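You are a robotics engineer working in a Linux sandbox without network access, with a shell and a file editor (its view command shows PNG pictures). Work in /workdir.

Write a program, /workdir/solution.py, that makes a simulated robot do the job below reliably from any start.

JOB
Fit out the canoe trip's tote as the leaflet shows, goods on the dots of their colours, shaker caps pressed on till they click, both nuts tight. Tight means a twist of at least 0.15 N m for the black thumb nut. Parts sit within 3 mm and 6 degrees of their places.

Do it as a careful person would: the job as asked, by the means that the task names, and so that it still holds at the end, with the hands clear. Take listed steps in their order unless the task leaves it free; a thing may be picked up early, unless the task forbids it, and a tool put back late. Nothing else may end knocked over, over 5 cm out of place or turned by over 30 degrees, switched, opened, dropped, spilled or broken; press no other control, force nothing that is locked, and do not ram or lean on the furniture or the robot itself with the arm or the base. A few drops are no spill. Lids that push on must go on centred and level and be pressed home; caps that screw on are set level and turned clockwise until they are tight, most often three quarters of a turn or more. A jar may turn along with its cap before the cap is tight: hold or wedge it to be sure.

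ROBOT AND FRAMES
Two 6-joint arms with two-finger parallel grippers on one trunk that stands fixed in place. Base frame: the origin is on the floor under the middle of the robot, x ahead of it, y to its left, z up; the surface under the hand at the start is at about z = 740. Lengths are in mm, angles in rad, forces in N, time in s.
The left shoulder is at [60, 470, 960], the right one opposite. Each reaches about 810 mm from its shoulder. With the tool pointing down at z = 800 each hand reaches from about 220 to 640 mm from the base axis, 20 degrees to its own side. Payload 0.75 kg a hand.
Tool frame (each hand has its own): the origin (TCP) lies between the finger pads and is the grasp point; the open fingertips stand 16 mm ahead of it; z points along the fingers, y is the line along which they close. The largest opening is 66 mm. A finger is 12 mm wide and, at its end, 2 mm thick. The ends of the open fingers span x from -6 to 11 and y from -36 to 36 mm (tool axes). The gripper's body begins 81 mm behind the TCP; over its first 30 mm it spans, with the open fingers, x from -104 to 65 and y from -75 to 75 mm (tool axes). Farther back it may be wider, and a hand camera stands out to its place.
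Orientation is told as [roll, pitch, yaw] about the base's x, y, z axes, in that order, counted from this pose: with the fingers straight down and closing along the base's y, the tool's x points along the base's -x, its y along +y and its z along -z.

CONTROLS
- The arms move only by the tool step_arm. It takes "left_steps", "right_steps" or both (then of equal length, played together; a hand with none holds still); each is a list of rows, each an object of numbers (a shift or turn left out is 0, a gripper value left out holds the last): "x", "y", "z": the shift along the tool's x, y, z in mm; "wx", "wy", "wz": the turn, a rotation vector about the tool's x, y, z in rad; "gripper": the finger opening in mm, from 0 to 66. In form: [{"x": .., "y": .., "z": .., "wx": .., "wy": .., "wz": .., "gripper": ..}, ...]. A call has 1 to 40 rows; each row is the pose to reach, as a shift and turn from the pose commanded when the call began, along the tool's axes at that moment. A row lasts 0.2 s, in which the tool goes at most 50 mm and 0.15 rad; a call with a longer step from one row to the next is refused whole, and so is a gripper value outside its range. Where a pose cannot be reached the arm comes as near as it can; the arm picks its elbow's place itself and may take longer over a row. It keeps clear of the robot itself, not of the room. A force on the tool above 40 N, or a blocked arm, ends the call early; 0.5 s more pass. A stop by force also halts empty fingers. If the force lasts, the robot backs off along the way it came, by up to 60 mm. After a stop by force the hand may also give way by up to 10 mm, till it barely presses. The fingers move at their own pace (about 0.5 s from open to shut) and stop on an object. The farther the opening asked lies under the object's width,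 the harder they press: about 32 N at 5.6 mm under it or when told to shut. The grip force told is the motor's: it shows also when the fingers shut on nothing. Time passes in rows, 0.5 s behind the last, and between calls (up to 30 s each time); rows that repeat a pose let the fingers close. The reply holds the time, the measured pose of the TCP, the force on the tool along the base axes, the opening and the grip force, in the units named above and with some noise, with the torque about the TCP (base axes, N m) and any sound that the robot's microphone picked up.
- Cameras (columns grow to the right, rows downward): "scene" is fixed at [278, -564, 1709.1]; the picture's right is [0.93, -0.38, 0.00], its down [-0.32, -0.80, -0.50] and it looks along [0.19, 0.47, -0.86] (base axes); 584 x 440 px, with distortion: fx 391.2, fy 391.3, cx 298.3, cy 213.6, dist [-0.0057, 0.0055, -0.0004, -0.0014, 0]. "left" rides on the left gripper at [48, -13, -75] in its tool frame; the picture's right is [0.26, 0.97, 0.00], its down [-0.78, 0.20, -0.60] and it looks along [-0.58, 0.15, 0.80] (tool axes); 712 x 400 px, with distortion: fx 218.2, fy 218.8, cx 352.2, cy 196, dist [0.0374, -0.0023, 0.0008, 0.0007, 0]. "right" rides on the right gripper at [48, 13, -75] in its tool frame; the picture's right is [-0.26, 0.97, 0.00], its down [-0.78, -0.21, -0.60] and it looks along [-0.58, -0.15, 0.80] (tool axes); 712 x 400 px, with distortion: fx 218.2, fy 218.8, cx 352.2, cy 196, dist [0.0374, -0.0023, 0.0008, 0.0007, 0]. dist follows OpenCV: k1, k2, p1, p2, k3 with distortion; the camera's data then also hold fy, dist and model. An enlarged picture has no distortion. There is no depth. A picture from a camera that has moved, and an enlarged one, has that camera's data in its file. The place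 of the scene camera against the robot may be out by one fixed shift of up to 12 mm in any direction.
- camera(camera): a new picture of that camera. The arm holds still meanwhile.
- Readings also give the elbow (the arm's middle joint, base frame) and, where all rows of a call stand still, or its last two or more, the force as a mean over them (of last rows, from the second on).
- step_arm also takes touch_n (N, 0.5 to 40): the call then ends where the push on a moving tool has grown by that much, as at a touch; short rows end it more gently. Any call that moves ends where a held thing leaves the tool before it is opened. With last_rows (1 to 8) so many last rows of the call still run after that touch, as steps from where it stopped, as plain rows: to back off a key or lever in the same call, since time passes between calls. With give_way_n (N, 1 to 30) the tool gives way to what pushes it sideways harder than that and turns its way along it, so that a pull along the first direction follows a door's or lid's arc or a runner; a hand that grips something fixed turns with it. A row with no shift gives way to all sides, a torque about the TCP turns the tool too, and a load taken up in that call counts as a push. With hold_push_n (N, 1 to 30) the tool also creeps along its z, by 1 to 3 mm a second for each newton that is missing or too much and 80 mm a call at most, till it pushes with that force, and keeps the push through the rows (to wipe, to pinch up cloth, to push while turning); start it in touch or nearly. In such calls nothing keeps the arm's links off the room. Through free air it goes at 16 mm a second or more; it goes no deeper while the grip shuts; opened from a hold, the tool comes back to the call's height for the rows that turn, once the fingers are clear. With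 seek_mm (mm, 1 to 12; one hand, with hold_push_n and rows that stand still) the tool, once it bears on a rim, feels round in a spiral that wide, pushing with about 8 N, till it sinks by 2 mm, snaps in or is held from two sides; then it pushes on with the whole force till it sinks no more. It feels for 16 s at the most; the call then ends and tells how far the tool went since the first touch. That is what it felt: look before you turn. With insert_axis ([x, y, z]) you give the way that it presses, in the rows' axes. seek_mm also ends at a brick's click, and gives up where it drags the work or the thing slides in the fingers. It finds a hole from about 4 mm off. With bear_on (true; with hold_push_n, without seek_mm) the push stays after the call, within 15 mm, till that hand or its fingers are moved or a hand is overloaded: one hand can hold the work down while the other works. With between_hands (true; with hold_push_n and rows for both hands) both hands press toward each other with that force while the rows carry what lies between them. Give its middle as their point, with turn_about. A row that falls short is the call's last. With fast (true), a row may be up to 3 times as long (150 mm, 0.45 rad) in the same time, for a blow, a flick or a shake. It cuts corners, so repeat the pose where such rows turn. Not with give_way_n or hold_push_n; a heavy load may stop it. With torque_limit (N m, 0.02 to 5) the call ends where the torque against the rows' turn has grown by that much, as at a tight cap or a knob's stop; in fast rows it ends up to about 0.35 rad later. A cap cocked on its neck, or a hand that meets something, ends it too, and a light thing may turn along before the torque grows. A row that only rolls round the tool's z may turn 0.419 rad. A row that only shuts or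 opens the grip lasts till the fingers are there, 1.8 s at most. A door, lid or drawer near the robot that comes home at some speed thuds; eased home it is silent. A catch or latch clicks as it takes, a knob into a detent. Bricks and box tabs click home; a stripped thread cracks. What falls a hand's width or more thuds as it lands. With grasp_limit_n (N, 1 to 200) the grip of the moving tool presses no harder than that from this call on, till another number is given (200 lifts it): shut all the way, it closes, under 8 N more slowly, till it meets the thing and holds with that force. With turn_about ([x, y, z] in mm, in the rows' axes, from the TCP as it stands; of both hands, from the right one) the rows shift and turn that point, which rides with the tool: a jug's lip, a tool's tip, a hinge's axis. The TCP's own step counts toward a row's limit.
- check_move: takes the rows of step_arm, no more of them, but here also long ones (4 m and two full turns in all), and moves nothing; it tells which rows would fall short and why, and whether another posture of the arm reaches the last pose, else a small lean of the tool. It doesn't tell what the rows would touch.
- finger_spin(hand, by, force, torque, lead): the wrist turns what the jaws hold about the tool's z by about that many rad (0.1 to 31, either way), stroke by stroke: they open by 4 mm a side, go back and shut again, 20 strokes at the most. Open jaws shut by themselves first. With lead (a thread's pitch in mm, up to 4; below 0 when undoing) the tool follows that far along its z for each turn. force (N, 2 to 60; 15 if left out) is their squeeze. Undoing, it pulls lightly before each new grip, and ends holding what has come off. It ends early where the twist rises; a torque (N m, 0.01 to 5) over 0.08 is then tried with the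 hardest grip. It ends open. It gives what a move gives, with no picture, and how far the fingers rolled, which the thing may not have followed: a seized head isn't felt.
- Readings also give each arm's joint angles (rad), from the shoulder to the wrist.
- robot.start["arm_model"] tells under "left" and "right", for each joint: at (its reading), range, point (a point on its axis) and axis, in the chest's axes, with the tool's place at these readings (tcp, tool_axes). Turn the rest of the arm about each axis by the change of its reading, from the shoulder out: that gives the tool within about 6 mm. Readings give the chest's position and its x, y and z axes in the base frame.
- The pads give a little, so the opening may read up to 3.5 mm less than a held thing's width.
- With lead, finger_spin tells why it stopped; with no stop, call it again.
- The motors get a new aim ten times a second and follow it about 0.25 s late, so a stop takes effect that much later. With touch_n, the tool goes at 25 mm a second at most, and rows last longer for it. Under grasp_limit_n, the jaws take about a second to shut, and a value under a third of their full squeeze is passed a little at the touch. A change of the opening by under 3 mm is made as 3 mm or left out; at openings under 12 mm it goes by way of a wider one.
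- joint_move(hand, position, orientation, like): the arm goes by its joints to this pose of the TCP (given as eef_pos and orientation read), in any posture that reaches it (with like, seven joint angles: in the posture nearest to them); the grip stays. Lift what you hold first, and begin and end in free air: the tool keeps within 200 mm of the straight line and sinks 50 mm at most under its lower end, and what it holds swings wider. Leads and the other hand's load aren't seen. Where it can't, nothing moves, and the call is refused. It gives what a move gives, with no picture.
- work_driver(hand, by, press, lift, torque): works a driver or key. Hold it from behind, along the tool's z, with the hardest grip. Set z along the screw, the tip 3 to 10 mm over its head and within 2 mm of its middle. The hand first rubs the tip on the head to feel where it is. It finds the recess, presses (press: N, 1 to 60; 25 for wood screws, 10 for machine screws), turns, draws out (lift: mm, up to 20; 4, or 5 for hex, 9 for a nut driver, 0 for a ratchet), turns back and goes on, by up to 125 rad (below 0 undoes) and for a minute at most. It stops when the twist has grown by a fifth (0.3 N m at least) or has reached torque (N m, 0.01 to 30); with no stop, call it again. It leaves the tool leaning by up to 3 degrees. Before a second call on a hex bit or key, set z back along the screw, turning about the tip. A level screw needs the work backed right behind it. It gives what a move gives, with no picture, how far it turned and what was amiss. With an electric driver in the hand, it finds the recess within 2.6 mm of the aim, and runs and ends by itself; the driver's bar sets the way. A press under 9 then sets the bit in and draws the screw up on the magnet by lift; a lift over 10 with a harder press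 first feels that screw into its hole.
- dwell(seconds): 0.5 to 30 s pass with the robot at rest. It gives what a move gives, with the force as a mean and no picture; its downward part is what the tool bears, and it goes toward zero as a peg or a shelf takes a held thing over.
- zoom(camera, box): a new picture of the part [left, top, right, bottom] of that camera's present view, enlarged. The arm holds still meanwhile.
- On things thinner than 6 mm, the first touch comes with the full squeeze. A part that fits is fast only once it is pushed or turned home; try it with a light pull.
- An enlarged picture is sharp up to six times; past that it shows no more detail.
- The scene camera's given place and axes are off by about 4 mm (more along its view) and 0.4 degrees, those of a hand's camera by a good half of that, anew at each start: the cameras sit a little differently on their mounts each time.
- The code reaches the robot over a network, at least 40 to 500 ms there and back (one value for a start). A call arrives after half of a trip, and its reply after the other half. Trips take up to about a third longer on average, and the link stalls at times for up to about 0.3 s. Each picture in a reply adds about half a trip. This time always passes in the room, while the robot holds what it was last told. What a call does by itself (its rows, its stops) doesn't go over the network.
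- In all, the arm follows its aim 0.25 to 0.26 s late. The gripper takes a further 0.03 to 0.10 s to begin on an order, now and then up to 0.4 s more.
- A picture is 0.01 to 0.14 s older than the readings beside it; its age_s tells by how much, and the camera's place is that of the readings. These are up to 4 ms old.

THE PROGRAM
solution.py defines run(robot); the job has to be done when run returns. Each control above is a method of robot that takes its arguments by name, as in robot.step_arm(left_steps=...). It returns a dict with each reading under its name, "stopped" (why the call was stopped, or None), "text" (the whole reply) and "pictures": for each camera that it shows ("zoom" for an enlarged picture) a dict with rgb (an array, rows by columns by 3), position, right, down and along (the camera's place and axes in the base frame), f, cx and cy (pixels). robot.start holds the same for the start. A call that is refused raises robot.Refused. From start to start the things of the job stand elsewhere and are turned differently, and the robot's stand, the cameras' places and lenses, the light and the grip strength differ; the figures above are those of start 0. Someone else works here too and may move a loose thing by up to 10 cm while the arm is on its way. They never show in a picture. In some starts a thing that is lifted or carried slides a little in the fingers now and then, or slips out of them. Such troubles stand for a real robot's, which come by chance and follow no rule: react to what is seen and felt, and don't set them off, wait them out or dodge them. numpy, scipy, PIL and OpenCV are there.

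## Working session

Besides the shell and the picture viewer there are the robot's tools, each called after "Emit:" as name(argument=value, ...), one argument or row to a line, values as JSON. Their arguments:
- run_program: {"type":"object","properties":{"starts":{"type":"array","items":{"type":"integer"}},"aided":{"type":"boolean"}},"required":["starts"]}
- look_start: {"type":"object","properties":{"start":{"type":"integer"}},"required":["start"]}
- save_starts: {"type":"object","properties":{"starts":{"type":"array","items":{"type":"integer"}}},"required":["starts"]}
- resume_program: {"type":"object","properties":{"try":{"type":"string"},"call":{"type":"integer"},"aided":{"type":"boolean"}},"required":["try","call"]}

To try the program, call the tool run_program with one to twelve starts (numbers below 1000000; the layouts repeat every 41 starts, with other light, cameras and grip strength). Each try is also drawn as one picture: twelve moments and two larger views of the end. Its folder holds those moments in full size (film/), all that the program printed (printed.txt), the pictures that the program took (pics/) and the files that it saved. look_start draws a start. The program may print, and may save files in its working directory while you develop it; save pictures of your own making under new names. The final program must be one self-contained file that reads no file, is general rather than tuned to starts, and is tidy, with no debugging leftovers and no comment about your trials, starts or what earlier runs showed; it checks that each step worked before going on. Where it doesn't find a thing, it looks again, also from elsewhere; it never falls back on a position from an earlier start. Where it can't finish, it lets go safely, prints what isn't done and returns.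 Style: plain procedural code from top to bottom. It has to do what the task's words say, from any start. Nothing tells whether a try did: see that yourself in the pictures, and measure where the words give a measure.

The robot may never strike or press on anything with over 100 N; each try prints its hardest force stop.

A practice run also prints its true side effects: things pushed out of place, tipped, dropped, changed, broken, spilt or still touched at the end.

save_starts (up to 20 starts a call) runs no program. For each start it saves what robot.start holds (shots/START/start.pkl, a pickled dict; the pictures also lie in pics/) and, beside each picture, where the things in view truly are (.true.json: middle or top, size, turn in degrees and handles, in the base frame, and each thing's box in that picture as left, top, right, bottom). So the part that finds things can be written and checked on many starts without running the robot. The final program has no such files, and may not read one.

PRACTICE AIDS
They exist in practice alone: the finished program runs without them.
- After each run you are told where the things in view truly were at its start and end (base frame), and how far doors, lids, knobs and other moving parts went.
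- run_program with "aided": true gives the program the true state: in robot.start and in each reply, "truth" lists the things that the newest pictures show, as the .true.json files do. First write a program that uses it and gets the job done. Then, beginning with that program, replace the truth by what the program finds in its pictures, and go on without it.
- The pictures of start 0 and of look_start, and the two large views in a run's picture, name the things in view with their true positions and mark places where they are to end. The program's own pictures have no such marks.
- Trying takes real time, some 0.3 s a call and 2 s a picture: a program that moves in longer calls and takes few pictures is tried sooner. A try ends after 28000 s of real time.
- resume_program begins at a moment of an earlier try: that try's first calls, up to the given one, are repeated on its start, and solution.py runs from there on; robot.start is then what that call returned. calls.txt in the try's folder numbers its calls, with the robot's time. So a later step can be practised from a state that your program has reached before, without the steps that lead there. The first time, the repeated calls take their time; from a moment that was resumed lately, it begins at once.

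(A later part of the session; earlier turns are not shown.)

View /workdir/pics/a.png

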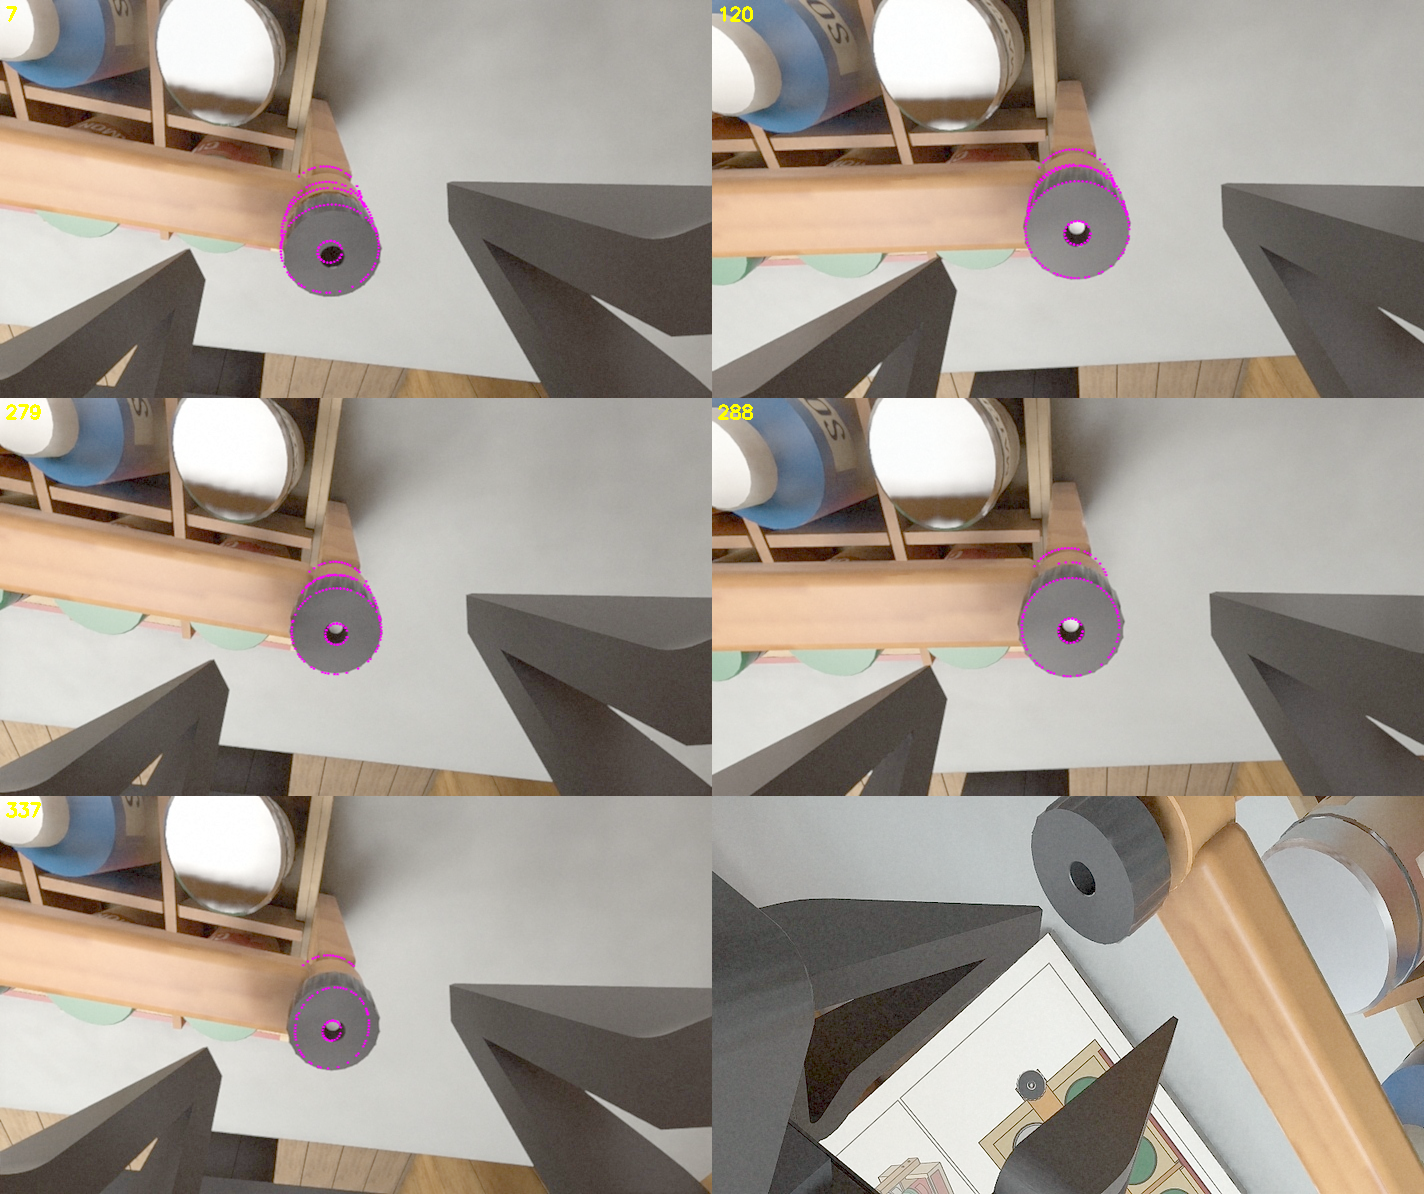

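```bash
cd /workdir/dev; sed -n 110,220p src/03_shapes.py; sed -n 75,226p src/05_vision.py
```

```text
def bar_shape():
    solids = [hull([(x, s * y, 8 + t * z) for x in (-136, 136) for s in (-1, 1) for t in (-1, 1) for y, z in ((12, 5), (9, 8))])]
    barrels = [((-130, y, z), 4.7, (130, y, z), 4.7) for y in (-7, 7) for z in (5, 11)]
    edges = []
    for x in (-STUD_X, STUD_X):
        solids.append(drum(x, 0, 0, 13, 16, 13))
        barrels.append(((x, 0, 0), 12.9, (x, 0, 16), 12.9))
        edges += [ring(x, 0, 0, 12.9), ring(x, 0, 16, 12.9)] + [ring(x, 0, 16, 3.67)] * 2
    return shape(solids, edges, barrels)


def finger_shape(s):
    rows = ((16.5, -2, 8.5, 0, 2), (-35, -21, 23, 4.5, 24.5), (-50, -27, 30, 6.5, 27), (-72, -25, 25, 7.5, 28))
    return shape([hull([(x, s * y, z) for z, x0, x1, y0, y1 in rows for x in (x0, x1) for y in (y0, y1)])])


def palm_shape(s):
    return shape([block((-18, 18), (-75, 75), (-96, -70)), block((38, 65), (-26 * s, 0), (-90, -66)),
                  block((-104, -55), (-21, 21), (-137, -96)), block((-55, 60), (-21, 21), (-130, -96)),
                  drum(0, 0, -230, 45, -130, 45)])


SHAPES = {
    "table": shape([block((0, 690), (-650, 650), (-40, 0))], [edge((350, 650, 0), (0, 650, 0), (0, -650, 0), (350, -650, 0))]),
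    "leaflet": shape([hull([(x, y, z) for y in (-212, 212) for x, z in ((0, 0), (152, 263), (200, 0))])],
                     [edge((0, -212, 0), (0, 212, 0)), edge((48.5, -202, 84), (48.5, 202, 84))]),
    "tote": tote_shape(),
    "long divider": divider_shape(133.8, (-PITCH, 0, PITCH), 1),
    "short divider": divider_shape(67.9, (0,), -1),
    "rack": shape([block((-76, 76), (-24, 144), (0, 8))]
                  + [block((28 * s, 52 * s), (y + 3.3 * t, y + 8.3 * t), (0, 22))
                     for s in (-1, 1) for t in (-1, 1) for y in RACK_ROWS]),
    "bar": bar_shape(),
    "shaker": turned_shape([(0, 23.9), (73.8, 23.9), (73.8, 18), (84, 18)], [(0, 23.9), (73.8, 23.9), (73.8, 18), (84, 18)]),
    "capped shaker": turned_shape([(0, 23.9), (85, 23.9), (85, 22.9), (89, 22.9)], [(0, 23.9), (74.4, 23.9), (89, 22.9)]),
    "flask": turned_shape([(0, 24.3), (88, 24.3), (100, 13.3), (114, 13.2)], [(0, 24.3), (88, 24.3), (100, 13.3), (114, 13.2)]),
    "tin": turned_shape([(0, 23.3), (84, 23.3), (84, 23.5), (93.5, 23.5), (95, 22)], [(0, 23.3), (84, 23.5), (95, 22)]),
    "cap": turned_shape([(0, 23.8), (10, 23.8), (10, 22.9), (14, 22.9)], [(0, 23.8), (14, 22.9)]),
    "nut": turned_shape([(0, 13.7), (12, 13.6)], [(0, 13.7), (12, 13.5), (12, 3.37), (12, 3.37)]),
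    "finger+": finger_shape(1),
    "finger-": finger_shape(-1),
    "left palm": palm_shape(1),
    "right palm": palm_shape(-1),
    "base": shape([block((-300, 168), (-585, 585), (700, 830))] + [drum(x, y, 830, 100, 960, 100) for x, y, _ in SHOULDER.values()]),
    "limb": shape([drum(0, 0, -40, 45, FOREARM, 35)]),
}


def fingers(T, width):
    return [{"kind": "finger+", "pose": T @ pose((0, width / 2, 0))}, {"kind": "finger-", "pose": T @ pose((0, -width / 2, 0))}]


def arm_parts(hand, q, width):
    """The fingers, the palm and the two limbs of an arm, as things."""
    T = true_tool(hand, q)
    joints = [SHOULDER[hand], links(hand, q)[0], apply(T, (0, 0, -WRIST_TO_TCP))]
    parts = fingers(T, width) + [{"kind": hand + " palm", "pose": T}]
    for start, (x, y, z) in zip(joints, np.diff(joints, axis=0)):
        parts.append({"kind": "limb", "pose": pose(start, rot_z(math.atan2(y, x)) @ rot_y(math.atan2(math.hypot(x, y), z)))})
    return parts


def other_arm(hand):
    return arm_parts(OTHER[hand], ARMS[OTHER[hand]]["q"], ARMS[OTHER[hand]]["width"])


def forget(thing):
    THINGS[:] = [known for known in THINGS if known is not thing]


def riders_of(thing):
    return [rider for rider in THINGS if rider.get("on") is thing]


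def put(thing, T):
    """Give a thing a new pose; what stands on it goes along."""
    for rider in riders_of(thing):
        rider["pose"] = T @ inverse(thing["pose"]) @ rider["pose"]
    thing["pose"] = T


def solids_of(things, grow=0.0):
    """The planes, middles and radii of all solids of these things, in the base frame."""
    planes, middles, radii = [np.zeros((0, PLANES, 4))], [np.zeros((0, 3))], [np.zeros(0)]
    for thing in things:
        form = SHAPES[thing["kind"]]
        planes.append(form["planes"] @ inverse(thing["pose"]) - (0, 0, 0, grow))
        middles.append(apply(thing["pose"], form["middles"]))
        radii.append(form["radii"] + 2 * abs(grow))
    return np.concatenate(planes), np.concatenate(middles), np.concatenate(radii)


def hidden(points, eye, solids):
    """Which of the points have one of the solids between them and the eye."""
    planes, middles, radii = solids
    rays = points - eye
    length = np.linalg.norm(rays, axis=1, keepdims=True)
    along = np.clip((rays / length) @ (middles - eye).T, 0, length)
    point, solid = np.nonzero(((middles - eye) ** 2).sum(1) - along * (2 * (rays / length) @ (middles - eye).T - along) < radii ** 2)
    near = np.einsum("nkj,nj->nk", planes[solid, :, :3], points[point]) + planes[solid, :, 3]
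    far = (planes[..., :3] @ eye + planes[..., 3])[solid]
    cut = near / np.where(near == far, 1e-9, near - far)
    enter = np.where(near > 0, np.where(far > 0, 2.0, cut), 0.0).max(1, initial=0)
    leave = np.where((near <= 0) & (far > 0), cut, 1.0).min(1, initial=1)
    result = np.zeros(len(points), bool)
    result[point[enter < leave]] = True
    return result


        if abs(radius) < reach:
            for s in (-1, 1):
                out = rot_about(axis / np.linalg.norm(axis) * s * math.acos(radius / reach)) @ aside / reach
                rows.append(edge(a + ra * out, b + rb * out))
    rows = np.vstack(rows)
    points = apply(thing["pose"], rows[:, :3])
    pixels = project(view, points)
    along = project(view, points + rows[:, 3:] @ thing["pose"][:3, :3].T) - pixels
    length = np.linalg.norm(along, axis=1)
    keep = np.flatnonzero(in_frame(view, pixels) & (length > 4 * SPREAD[:len(rows)]))
    keep = keep[~hidden(points[keep], eye, solids_of([thing], -0.4))]
    keep = keep[~hidden(points[keep], eye, solids_of([t for t in others if t is not thing], -0.3))]
    keep = keep[~covered(view, points[keep])]
    along = along[keep] / length[keep, None]
    return points[keep], pixels[keep], np.column_stack([along[:, 1], -along[:, 0]])


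def edge_profiles(view, pixels, normals, reach, coarse):
    """The colour contrast across each edge point, in half steps from -reach to reach; a step is coarse pixels."""
    steps = np.arange(-2 * reach - 2, 2 * reach + 3) / 2 * coarse
    across = pixels[:, None] + steps[:, None] * normals[:, None]
    along = np.column_stack([-normals[:, 1], normals[:, 0]])[:, None]
    colours = sum(sampled(toned(view, coarse), across + k * coarse * along) for k in (-1.5, 0.0, 1.5)) / 3
    contrast = np.linalg.norm(colours[:, 4:] - colours[:, :-4], axis=2)
    return np.where(in_frame(view, across[:, 2:-2], 1), contrast, 0)


def edge_rates(view, points, normals):
    """How far each edge moves across itself in the picture for a shift of its point, in pixels per mm."""
    seen = apply(inverse(view["pose"]), points)
    rates = np.column_stack([normals, -(normals * seen[:, :2]).sum(1) / seen[:, 2]]) * view["f"] / seen[:, 2:]
    return rates @ view["pose"][:3, :3].T


def loose(item, shift, turn=0.0, about=None):
    """A thing or view whose pose a fit may change, by about that many mm and degrees along the axes of about."""
    sigma = np.concatenate([np.broadcast_to(shift, 3), np.radians(np.broadcast_to(turn, 3))])
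    return {"item": item, "first": item["pose"], "about": item["pose"] if about is None else about,
            "sigma": np.maximum(sigma, (1e-3, 1e-3, 1e-3, 1e-6, 1e-6, 1e-6))}


def gather(views, things, free, reach, doubt):
    """Edge profiles of the things in the views, with how each answers to the free poses (in sigmas).

    The profiles are made coarse enough for doubt sigmas to move an edge by no more than a few steps.
    """
    profiles, slopes, owners = [], [], []
    others = THINGS + [t for t in things if not any(t is known for known in THINGS)]
    for view in views:
        for index, thing in enumerate(things):
            points, pixels, normals = outline(view, thing, others)
            if not len(points):
                continue
            rates = edge_rates(view, points, normals)
            slope = np.zeros((len(points), 6 * len(free)))
            for k, entry in enumerate(free):
                way = 1 if entry["item"] is thing or entry["item"] is thing.get("on") else -1 if entry["item"] is view else 0
                if way:
                    local = rates @ entry["about"][:3, :3]
                    arms = apply(inverse(entry["about"]), points)
                    slope[:, 6 * k:6 * k + 6] = way * np.hstack([local, np.cross(arms, local)]) * entry["sigma"]
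            coarse = int(np.clip(round(doubt * np.median(np.linalg.norm(slope, axis=1)) / 5), 1, 5))
            profiles.append(edge_profiles(view, pixels, normals, reach, coarse))
            slopes.append(slope / coarse)
            owners.append(np.full(len(points), index))
    if not profiles:
        return np.zeros((0, 4 * reach + 1)), np.zeros((0, 6 * len(free))), np.zeros(0, int)
    return np.vstack(profiles), np.vstack(slopes), np.concatenate(owners)


def edge_peaks(profiles):
    """Where each profile has its peaks, as a strength from 0 to 1, and the peaks' places to a part of a step."""
    left, middle, right = profiles[:, :-2], profiles[:, 1:-1], profiles[:, 2:]
    peak = (middle > left) & (middle >= right) & (middle > 3.0)
    fine = np.where(peak, 0.5 * (left - right) / np.minimum(left - 2 * middle + right, -1e-6), 0)
    places = (np.arange(middle.shape[1]) - middle.shape[1] // 2 + fine) / 2
    return np.where(peak, middle ** 2 / (middle ** 2 + 10.0 ** 2), 0), places


def best_guess(strength, slopes, state, rng):
    """Search all free poses at once for the shift that puts most edges on peaks."""
    pick = rng.permutation(len(slopes))[:500]
    strength, slopes = strength[pick].astype(np.float32), slopes[pick]
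    worth = max(10.0, len(pick) / 6)
    rows, middle = np.arange(len(pick)), strength.shape[1] // 2
    guesses, spread = np.zeros((1, len(state))), 1.0
    for blur, count, keep in ((6.0, 3000, 30), (4.0, 1500, 15), (2.5, 900, 6), (2.0, 500, 1)):
        table = cv2.sepFilter2D(strength, -1, np.exp(-0.5 * (np.arange(-18, 19) / blur) ** 2), np.ones(1), borderType=cv2.BORDER_CONSTANT)
        table = np.minimum(table, 1.0)
        table[:, [0, -1]] = table.mean()
        scale = np.minimum(spread, blur / (1e-6 + np.sqrt((slopes ** 2).mean(0)))) if spread < 1 else 1.0
        trials = np.vstack([guesses, guesses[rng.integers(len(guesses), size=count)] + scale * rng.normal(size=(count, len(state)))])
        places = np.clip(np.rint(2 * trials @ slopes.T).astype(int) + middle, 0, 2 * middle)
        score = table[rows, places].mean(1) * worth - 0.5 * ((trials + state) ** 2).sum(1) / 2
        guesses, spread = trials[np.argsort(-score)[:keep]], spread * 0.4
    return guesses[0]


def fit(views, things, free, reach=12):
    """Change the free poses so that the things' edges lie on those in the pictures.

    Returns for each thing the share of its visible edge points that found an edge and their number, and leaves
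    in each free entry how sure its pose now is (spread, in mm and rad) and what the pictures told of it (weight).
    """
    rng = np.random.default_rng(1)
    state = np.zeros(6 * len(free))
    for width, doubt in ((reach, 1.0), (4, 0.5), (2, 0.2), (1, 0.0)):
        first = doubt == 1.0
        profiles, slopes, owners = gather(views, things, free, reach if first else 2 * width + 1, doubt)
        if len(profiles) < 6:
            for entry in free:
                entry.update(spread=entry["sigma"], weight=np.zeros((6, 6)))
            return [(0.0, 0)] * len(things)
        strength, places = edge_peaks(profiles)
        change = best_guess(strength, slopes, state, rng) if first else np.zeros(len(state))
        for _ in range(4):
            off = places - (slopes @ change)[:, None]
            merit = strength / (1 + (off / (2.0 if first else max(0.7, 0.6 * width))) ** 2) ** 2
            best = np.arange(len(merit)), merit.argmax(1)
            weights = merit[best]
            told = slopes.T @ (slopes * weights[:, None])
            change = np.linalg.solve(told + np.eye(len(state)), slopes.T @ (weights * places[best]) - state)
        state += change
        for k, entry in enumerate(free):
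            move = entry["about"] @ twisted(state[6 * k:6 * k + 6] * entry["sigma"]) @ inverse(entry["about"])
            put(entry["item"], move @ entry["first"])
    spread = np.sqrt(np.diag(np.linalg.inv(told + np.eye(len(state)))))
    for k, entry in enumerate(free):
        part = slice(6 * k, 6 * k + 6)
        entry.update(spread=spread[part] * entry["sigma"], weight=told[part, part] / np.outer(entry["sigma"], entry["sigma"]))
    found = np.where(np.abs(off[best]) < 1.3, strength[best], 0)
    return [(found[owners == i].mean() if (owners == i).any() else 0.0, int((owners == i).sum())) for i in range(len(things))]


def overall(shares):
    """The share of all the edge points of several things that found an edge."""
    shares = np.reshape(shares, (-1, 2))
    return shares[:, 0] @ shares[:, 1] / (shares[:, 1].sum() + 5)


def plan_view(view, z, corner, size, cell):
    """The picture laid onto the level plane at height z, and where in it that plane is in sight of the camera."""
    x, y = np.meshgrid(corner[0] + cell * np.arange(size[0]), corner[1] + cell * np.arange(size[1]))
    pixels = project(view, np.dstack([x, y, 0 * x + z]))
    if "clear" not in view:
        u, v = np.meshgrid(np.arange(0, view["size"][0] + 4, 4.0), np.arange(0, view["size"][1] + 4, 4.0))
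        rays = np.column_stack([(u.ravel() - view["cx"]) / view["f"], (v.ravel() - view["cy"]) / view["f"], np.ones(u.size)])
        view["clear"] = (~covered(view, apply(view["pose"], 130 * rays))).reshape(u.shape).astype(np.float32)
    seen = (sampled(view["clear"], pixels / 4, 0) > 0.99) & in_frame(view, pixels, 1)
    return sampled(toned(view), pixels), seen
```

```bash
cd /workdir/dev; for s in 0 3 4 6; do echo == $s; awk '/KEEP k18/,/KEEP k20/' ../runs/032_start$s/dbg.txt | grep "lower\|started\|TROUBLE\|fit nut\|!!" | cut -c1-150; done; cat src/10_arrange.py
```

```text
== 0
[761 1399s]     fit nut 0.65 196 moved [-1.34, -0.57, 2.33, 0.03, -0.14, -0.0]
[774 1424s]     lower -3 [2.28, 1.26, 2.49, 0.35, -0.57, -0.05] [0.9, -0.3, 10.0]
[794 1465s]     lower 5 [0.16, -0.16, 9.18, 0.04, 0.03, -0.14] [-1.0, -0.2, 11.7]
[797 1473s]   started 1.03 7.6
[803 1485s]     fit nut 0.63 191 moved [0.94, -0.2, 2.79, 0.04, -0.07, -0.0]
[817 1514s]     lower 5 [0.71, -0.42, 8.28, -0.11, -0.1, -0.2] [1.1, 0.5, 9.4]
[820 1521s]   started 0.32 7.28
== 3
[793 1582s]     fit nut 0.73 195 moved [-1.43, 1.13, 2.16, 0.05, -0.07, 0.0]
[805 1608s]     lower -3 [0.95, 1.24, 2.38, 0.38, -0.68, -0.22] [5.1, -7.2, 2.7]
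[824 1650s]     lower -3 [0.41, 0.18, 2.92, -0.08, -0.01, 0.03] [-5.5, -3.9, 12.4]
[829 1657s]     fit nut 0.7 191 moved [-0.04, 0.03, 2.52, -0.03, -0.09, 0.0]
[846 1695s]     lower 5 [-0.39, 0.3, 9.4, -0.02, -0.04, 0.3] [-0.5, -2.7, 12.5]
[849 1703s]   started 0.53 8.35
[855 1718s]     fit nut 0.68 195 moved [-1.31, 0.62, 2.06, -0.04, -0.17, 0.0]
[869 1746s]     lower -3 [1.71, -0.72, 1.74, 0.14, -0.18, -0.03] [-3.1, -1.1, 7.7]
[874 1755s]     fit nut 0.68 192 moved [-0.62, -0.32, 1.91, 0.05, -0.13, -0.0]
[889 1788s]     lower 5 [0.36, 0.87, 8.43, 0.21, 0.08, -0.03] [-2.4, 0.8, 10.8]
[892 1796s]   started 0.86 6.67
== 4
[869 1641s]     fit nut 0.66 192 moved [0.03, -0.96, 2.77, 0.05, -0.09, 0.0]
[879 1662s]     lower -3 [0.52, 0.15, 2.55, -0.46, -0.15, 0.38] [-1.7, 2.7, 8.9]
[884 1676s]     fit nut 0.65 194 moved [-0.64, -0.12, 2.49, -0.01, -0.06, 0.0]
[896 1701s]     lower 5 [-0.15, 0.21, 8.47, 0.29, -0.07, -0.14] [-1.0, -1.1, 10.3]
[899 1709s]   started 1.2 7.81
[905 1722s]     fit nut 0.57 192 moved [-0.98, -0.79, 2.65, 0.05, -0.08, -0.0]
[917 1746s]     lower 5 [0.19, 0.86, 9.24, -0.19, 0.25, 0.13] [-3.1, 2.4, 8.2]
[920 1754s]   started 0.64 8.09
== 6
[748 1476s]     fit nut 0.73 196 moved [-2.24, -0.89, 2.9, 0.09, -0.12, 0.0]
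[758 1496s]     lower -3 [1.14, 1.58, 3.35, 0.13, -0.67, -0.02] [0.0, 0.8, 5.2]
[775 1532s]     lower -3 [2.26, 0.52, 2.56, -0.0, -0.71, 0.35] [-4.3, -2.1, 13.6]
[780 1538s]     fit nut 0.61 190 moved [-0.18, 0.18, 2.23, -0.0, -0.05, 0.0]
[788 1552s]   !! right ['heard: thud', 'stopped in row 6 (right hand): the held thing left the tool; the commanded pose is now the measured one']
[788 1552s] TROUBLE the right hand was stopped on its way ['carry_out', 'start_nut', 'travel', 'follow']
[838 1623s]     fit nut 0.63 191 moved [-0.4, 0.75, 2.11, 0.02, -0.07, -0.0]
[851 1650s]     lower 5 [0.35, 0.58, 8.54, 0.2, 0.19, -0.0] [-0.4, -1.5, 7.5]
[854 1658s]   started 0.86 8.24
[859 1669s]     fit nut 0.62 191 moved [0.59, -1.34, 2.25, 0.04, -0.05, 0.0]
[874 1701s]     lower 5 [-0.02, 0.23, 7.92, -0.17, -0.09, -0.16] [-0.8, 0.4, 7.6]
[877 1709s]   started 0.51 7.21
# ---------------------------------------------------------------- bringing the tote within reach

LOW = ("bar", "cap", "nut")


def off_tote(points, W):
    """How far the points stay from the tote at W, seen from above."""
    x, y, _ = np.abs(apply(inverse(W), points)).T
    return np.minimum(np.hypot(np.maximum(x - 139.5, 0), np.maximum(y - 73.5, 0)),
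                      np.hypot(np.maximum(x - 153.5, 0), np.maximum(y - 13, 0))).min()


def in_the_way(thing, P, stops, spare=0.0):
    """Whether the thing at P would be touched by the tote on its way, or lie too near it for the hand in the end."""
    points = apply(P, skin_of(thing))
    return (any(off_tote(points, W) < 14 + spare for W in stops[1:])
            or thing["kind"] in LOW and off_tote([P[:3, 3]], stops[-1]) < 66 + spare)


def stops_to(W):
    return [between(named("tote")[0]["pose"], W, t) for t in np.linspace(0, 1, 8)]


def blockers_of(stops):
    return [thing for thing in THINGS if thing["kind"] in ROUND + ("bar",) and not thing.get("on")
            and in_the_way(thing, thing["pose"], stops)]


def drag_grip(stops):
    """The hand and the grip on a long wall with which the tote can be slid through the stops; None if there are none."""
    tote, blockers = named("tote")[0], blockers_of(stops)
    solids = solids_of([thing for thing in THINGS if not any(thing is one for one in blockers + [tote])])
    choices = [(lean, x, y, turn) for lean in np.radians(range(-30, 31, 10)) for x in (-95, -45, -20, 20, 45, 95)
               for y in (-68.5, 68.5) for turn in (0.0, math.pi)]
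    for lean, x, y, turn in sorted(choices, key=lambda choice: choice[0] ** 2 + (choice[1] / 250) ** 2):
        grip = flat(x, y, turn, 0.0) @ grip_at(0, 40, lean)
        if gap(apply(grip, skin_of({"kind": "left palm"})), solids_of([dict(tote, pose=np.eye(4))])) < 8:
            continue
        for hand in HANDS:
            tools = [shifted(stops[0] @ grip, 60 * UP)] + [W @ grip for W in stops] + [shifted(stops[-1] @ grip, 60 * UP)]
            path = [joints_for(hand, T, 0.08) for T in tools]
            if (all(q is not None for q in path) and np.abs(np.diff(path, axis=0)).max() < 0.8
                    and all(min(room_for(arm_parts(hand, q, 30.0)[:3], solids), off_base(hand, q)) > 8 for q in path)):
                return hand, grip
    return None


def work_cost(W, sources, limit):
    """How awkward the hardest steps would be with the tote at W; more than limit if they can't be done."""
    among = [dict(named("tote")[0], pose=W)] + named("leaflet")
    far = np.sign(W[0, 1]) * PITCH / 2
    jobs = [("nut", flat(x, 0, 0, POST + 16)) for x in (-STUD_X, STUD_X)]
    jobs += [("short divider", flat(-np.sign(W[1, 0]) * PITCH, 0, math.pi / 2, FLOOR)), ("long divider", flat(0, 0, 0, FLOOR))]
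    jobs += [("bar", flat(0, 0, 0, POST))] + [("flask", flat(x, far, 0, FLOOR)) for x in (-PITCH / 2, PITCH / 2)]
    total = 0.0
    for kind, seat in jobs:
        target = seat_site({"kind": kind}, among[0], seat, among)
        plan = best_carry(sources.get(kind, target), target, limit - total)
        if plan is None:
            return limit + 1
        total += plan["cost"]
    return total


def work_place():
    """The pose for the tote that makes the job easiest, counting the trouble of getting it there."""
    now, edge_x = named("tote")[0]["pose"], named("table")[0]["pose"][0, 3]
    square = math.copysign(math.pi / 2, yaw_of(now))
    fixed = np.vstack([apply(thing["pose"], skin_of(thing)) for thing in named("rack") + named("leaflet") + named("long divider")])
    sources = {name: source_of(named(name)[0]) for name in ("long divider", "short divider")}
    places = [flat(edge_x + x, y, square + turn) for x in range(95, 270, 20) for y in range(-70, 111, 20)
              for turn in np.radians((0, -12, -24, 12))]
    choices = [(0.4 * len(blockers_of(stops_to(now))), now)]
    for W in places:
        studs = apply(W, [(-STUD_X, 0, 0), (STUD_X, 0, 0)])
        if (max(min(np.linalg.norm((stud - SHOULDER[hand])[:2]) for hand in HANDS) for stud in studs) < 550
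                and on_table(apply(W, skin_of({"kind": "tote"})), 15, 430)):
            stops = stops_to(W)
            if all(off_tote(fixed, stop) > 10 for stop in stops[2:]):
                choices.append((0.5 + 0.4 * len(blockers_of(stops)) + np.linalg.norm(W[:3, 3] - now[:3, 3]) / 1000, W))
    limit, best = 9.0, None
    for bother, W in sorted(choices, key=lambda choice: choice[0] + np.linalg.norm(choice[1][:2, 3] - (390, 50)) / 100):
        cost = bother + work_cost(W, sources, limit - bother) if bother < limit else limit
        if cost < limit and (W is now or drag_grip(stops_to(W))):
            limit, best = cost, W
    if best is None:
        raise Trouble("there is no place for the tote where the hands reach all of it")
    dbg('work place', len(choices), limit, best[:2, 3], math.degrees(yaw_of(best)), best is now)  #DBG
    return best


def aside_plan(thing, stops):
    """The best carry of a thing to a free spot out of the tote's way."""
    source, among = source_of(thing), [dict(named("tote")[0], pose=stops[-1])]
    target = seat_site(thing, among[0], flat(0, 0, z=POST), among)
    spots = [P for P in free_spots(thing) if not in_the_way(thing, P, stops, 8.0)]
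    spots.sort(key=lambda P: np.linalg.norm(P[:3, 3] - thing["pose"][:3, 3]) + 5 * min(beyond(hand, P) for hand in HANDS))
    best, limit = None, 6.0
    for number, P in enumerate(spots[:80]):
        spot = site(thing, P, None)
        plan = best_carry(source, spot, limit - 0.02 * number)
        onward = plan and (best_carry(spot, target, limit - plan["cost"]) if thing["kind"] == "bar" else {"cost": 0.0})
        if onward:
            best, limit = plan, plan["cost"] + onward["cost"] + 0.02 * number
    if best is None:
        raise Trouble(f"there is no room to put the {thing['name']} aside")
    return best


def drag_tote(W):
    """Slide the tote over the table to W by one of its long walls."""
    tote = named("tote")[0]
    found = drag_grip(stops_to(W))
    if found is None:
        raise Trouble("no hand can slide the tote")
    hand, grip = found
    dbg('drag', hand, six(grip))  #DBG
    grasp(tote, hand, grip, 30.0, 60.0, 10.0)
    path = [posture(hand, over(hand, stop, 1.5)) for stop in stops_to(W)]
    went = sweep(hand, path, 8.0) and sweep(hand, path[-1:], 4.0) and sweep(hand, path[-1:], 4.0)
    level(tote)
    dbg('   dragged to', six(inverse(W) @ tote['pose']), ARMS[hand]['force'])  #DBG
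    let_go(hand, 36.0, 60.0)
    if not went:
        raise Trouble("the tote doesn't slide")
    watch(hand, apply(tote["pose"], DOTS), 0 * UP)
    view = snap(hand, corners_of(tote))
    which, places = find_dots(view, tote["pose"][:3, 3], 50, yaw_of(tote["pose"]) + np.radians(range(-24, 25, 4)))
    if len(which) >= 4:
        tote["pose"] = laid_on(DOTS[which], places)
    fit_standing([view], tote)
    dbg('   is at', six(inverse(W) @ tote['pose']))  #DBG


def arrange():
    """Bring the tote to where the hands reach all of it, and move aside what is in its way."""
    tote, W = named("tote")[0], work_place()
    for _ in range(10):
        goal = tote["pose"] if off_by(tote, W, [(-STUD_X, 0, 0), (STUD_X, 0, 0)])[0] < 10 else W
        blockers = blockers_of(stops_to(goal))
        hemmed = next((thing for thing in blockers if not best_carry(source_of(thing), source_of(thing))), None)
        if hemmed:
            goal = tote["pose"] @ pose((0, -math.copysign(20, apply(inverse(tote["pose"]), hemmed["pose"][:3, 3])[1]), 0))
            blockers = [thing for thing in blockers_of(stops_to(goal)) if off_tote(corners_of(thing), goal) < 6]
        if blockers:
            plan = aside_plan(blockers[0], stops_to(goal))
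            dbg('aside', blockers[0]['name'], plan['hand'], plan['cost'], six(plan['to']['pose']))  #DBG
            take(blockers[0], plan)
            set_down(plan["hand"], plan["to"]["pose"], None)
        elif goal is tote["pose"]:
            return
        else:
            drag_tote(goal)
```

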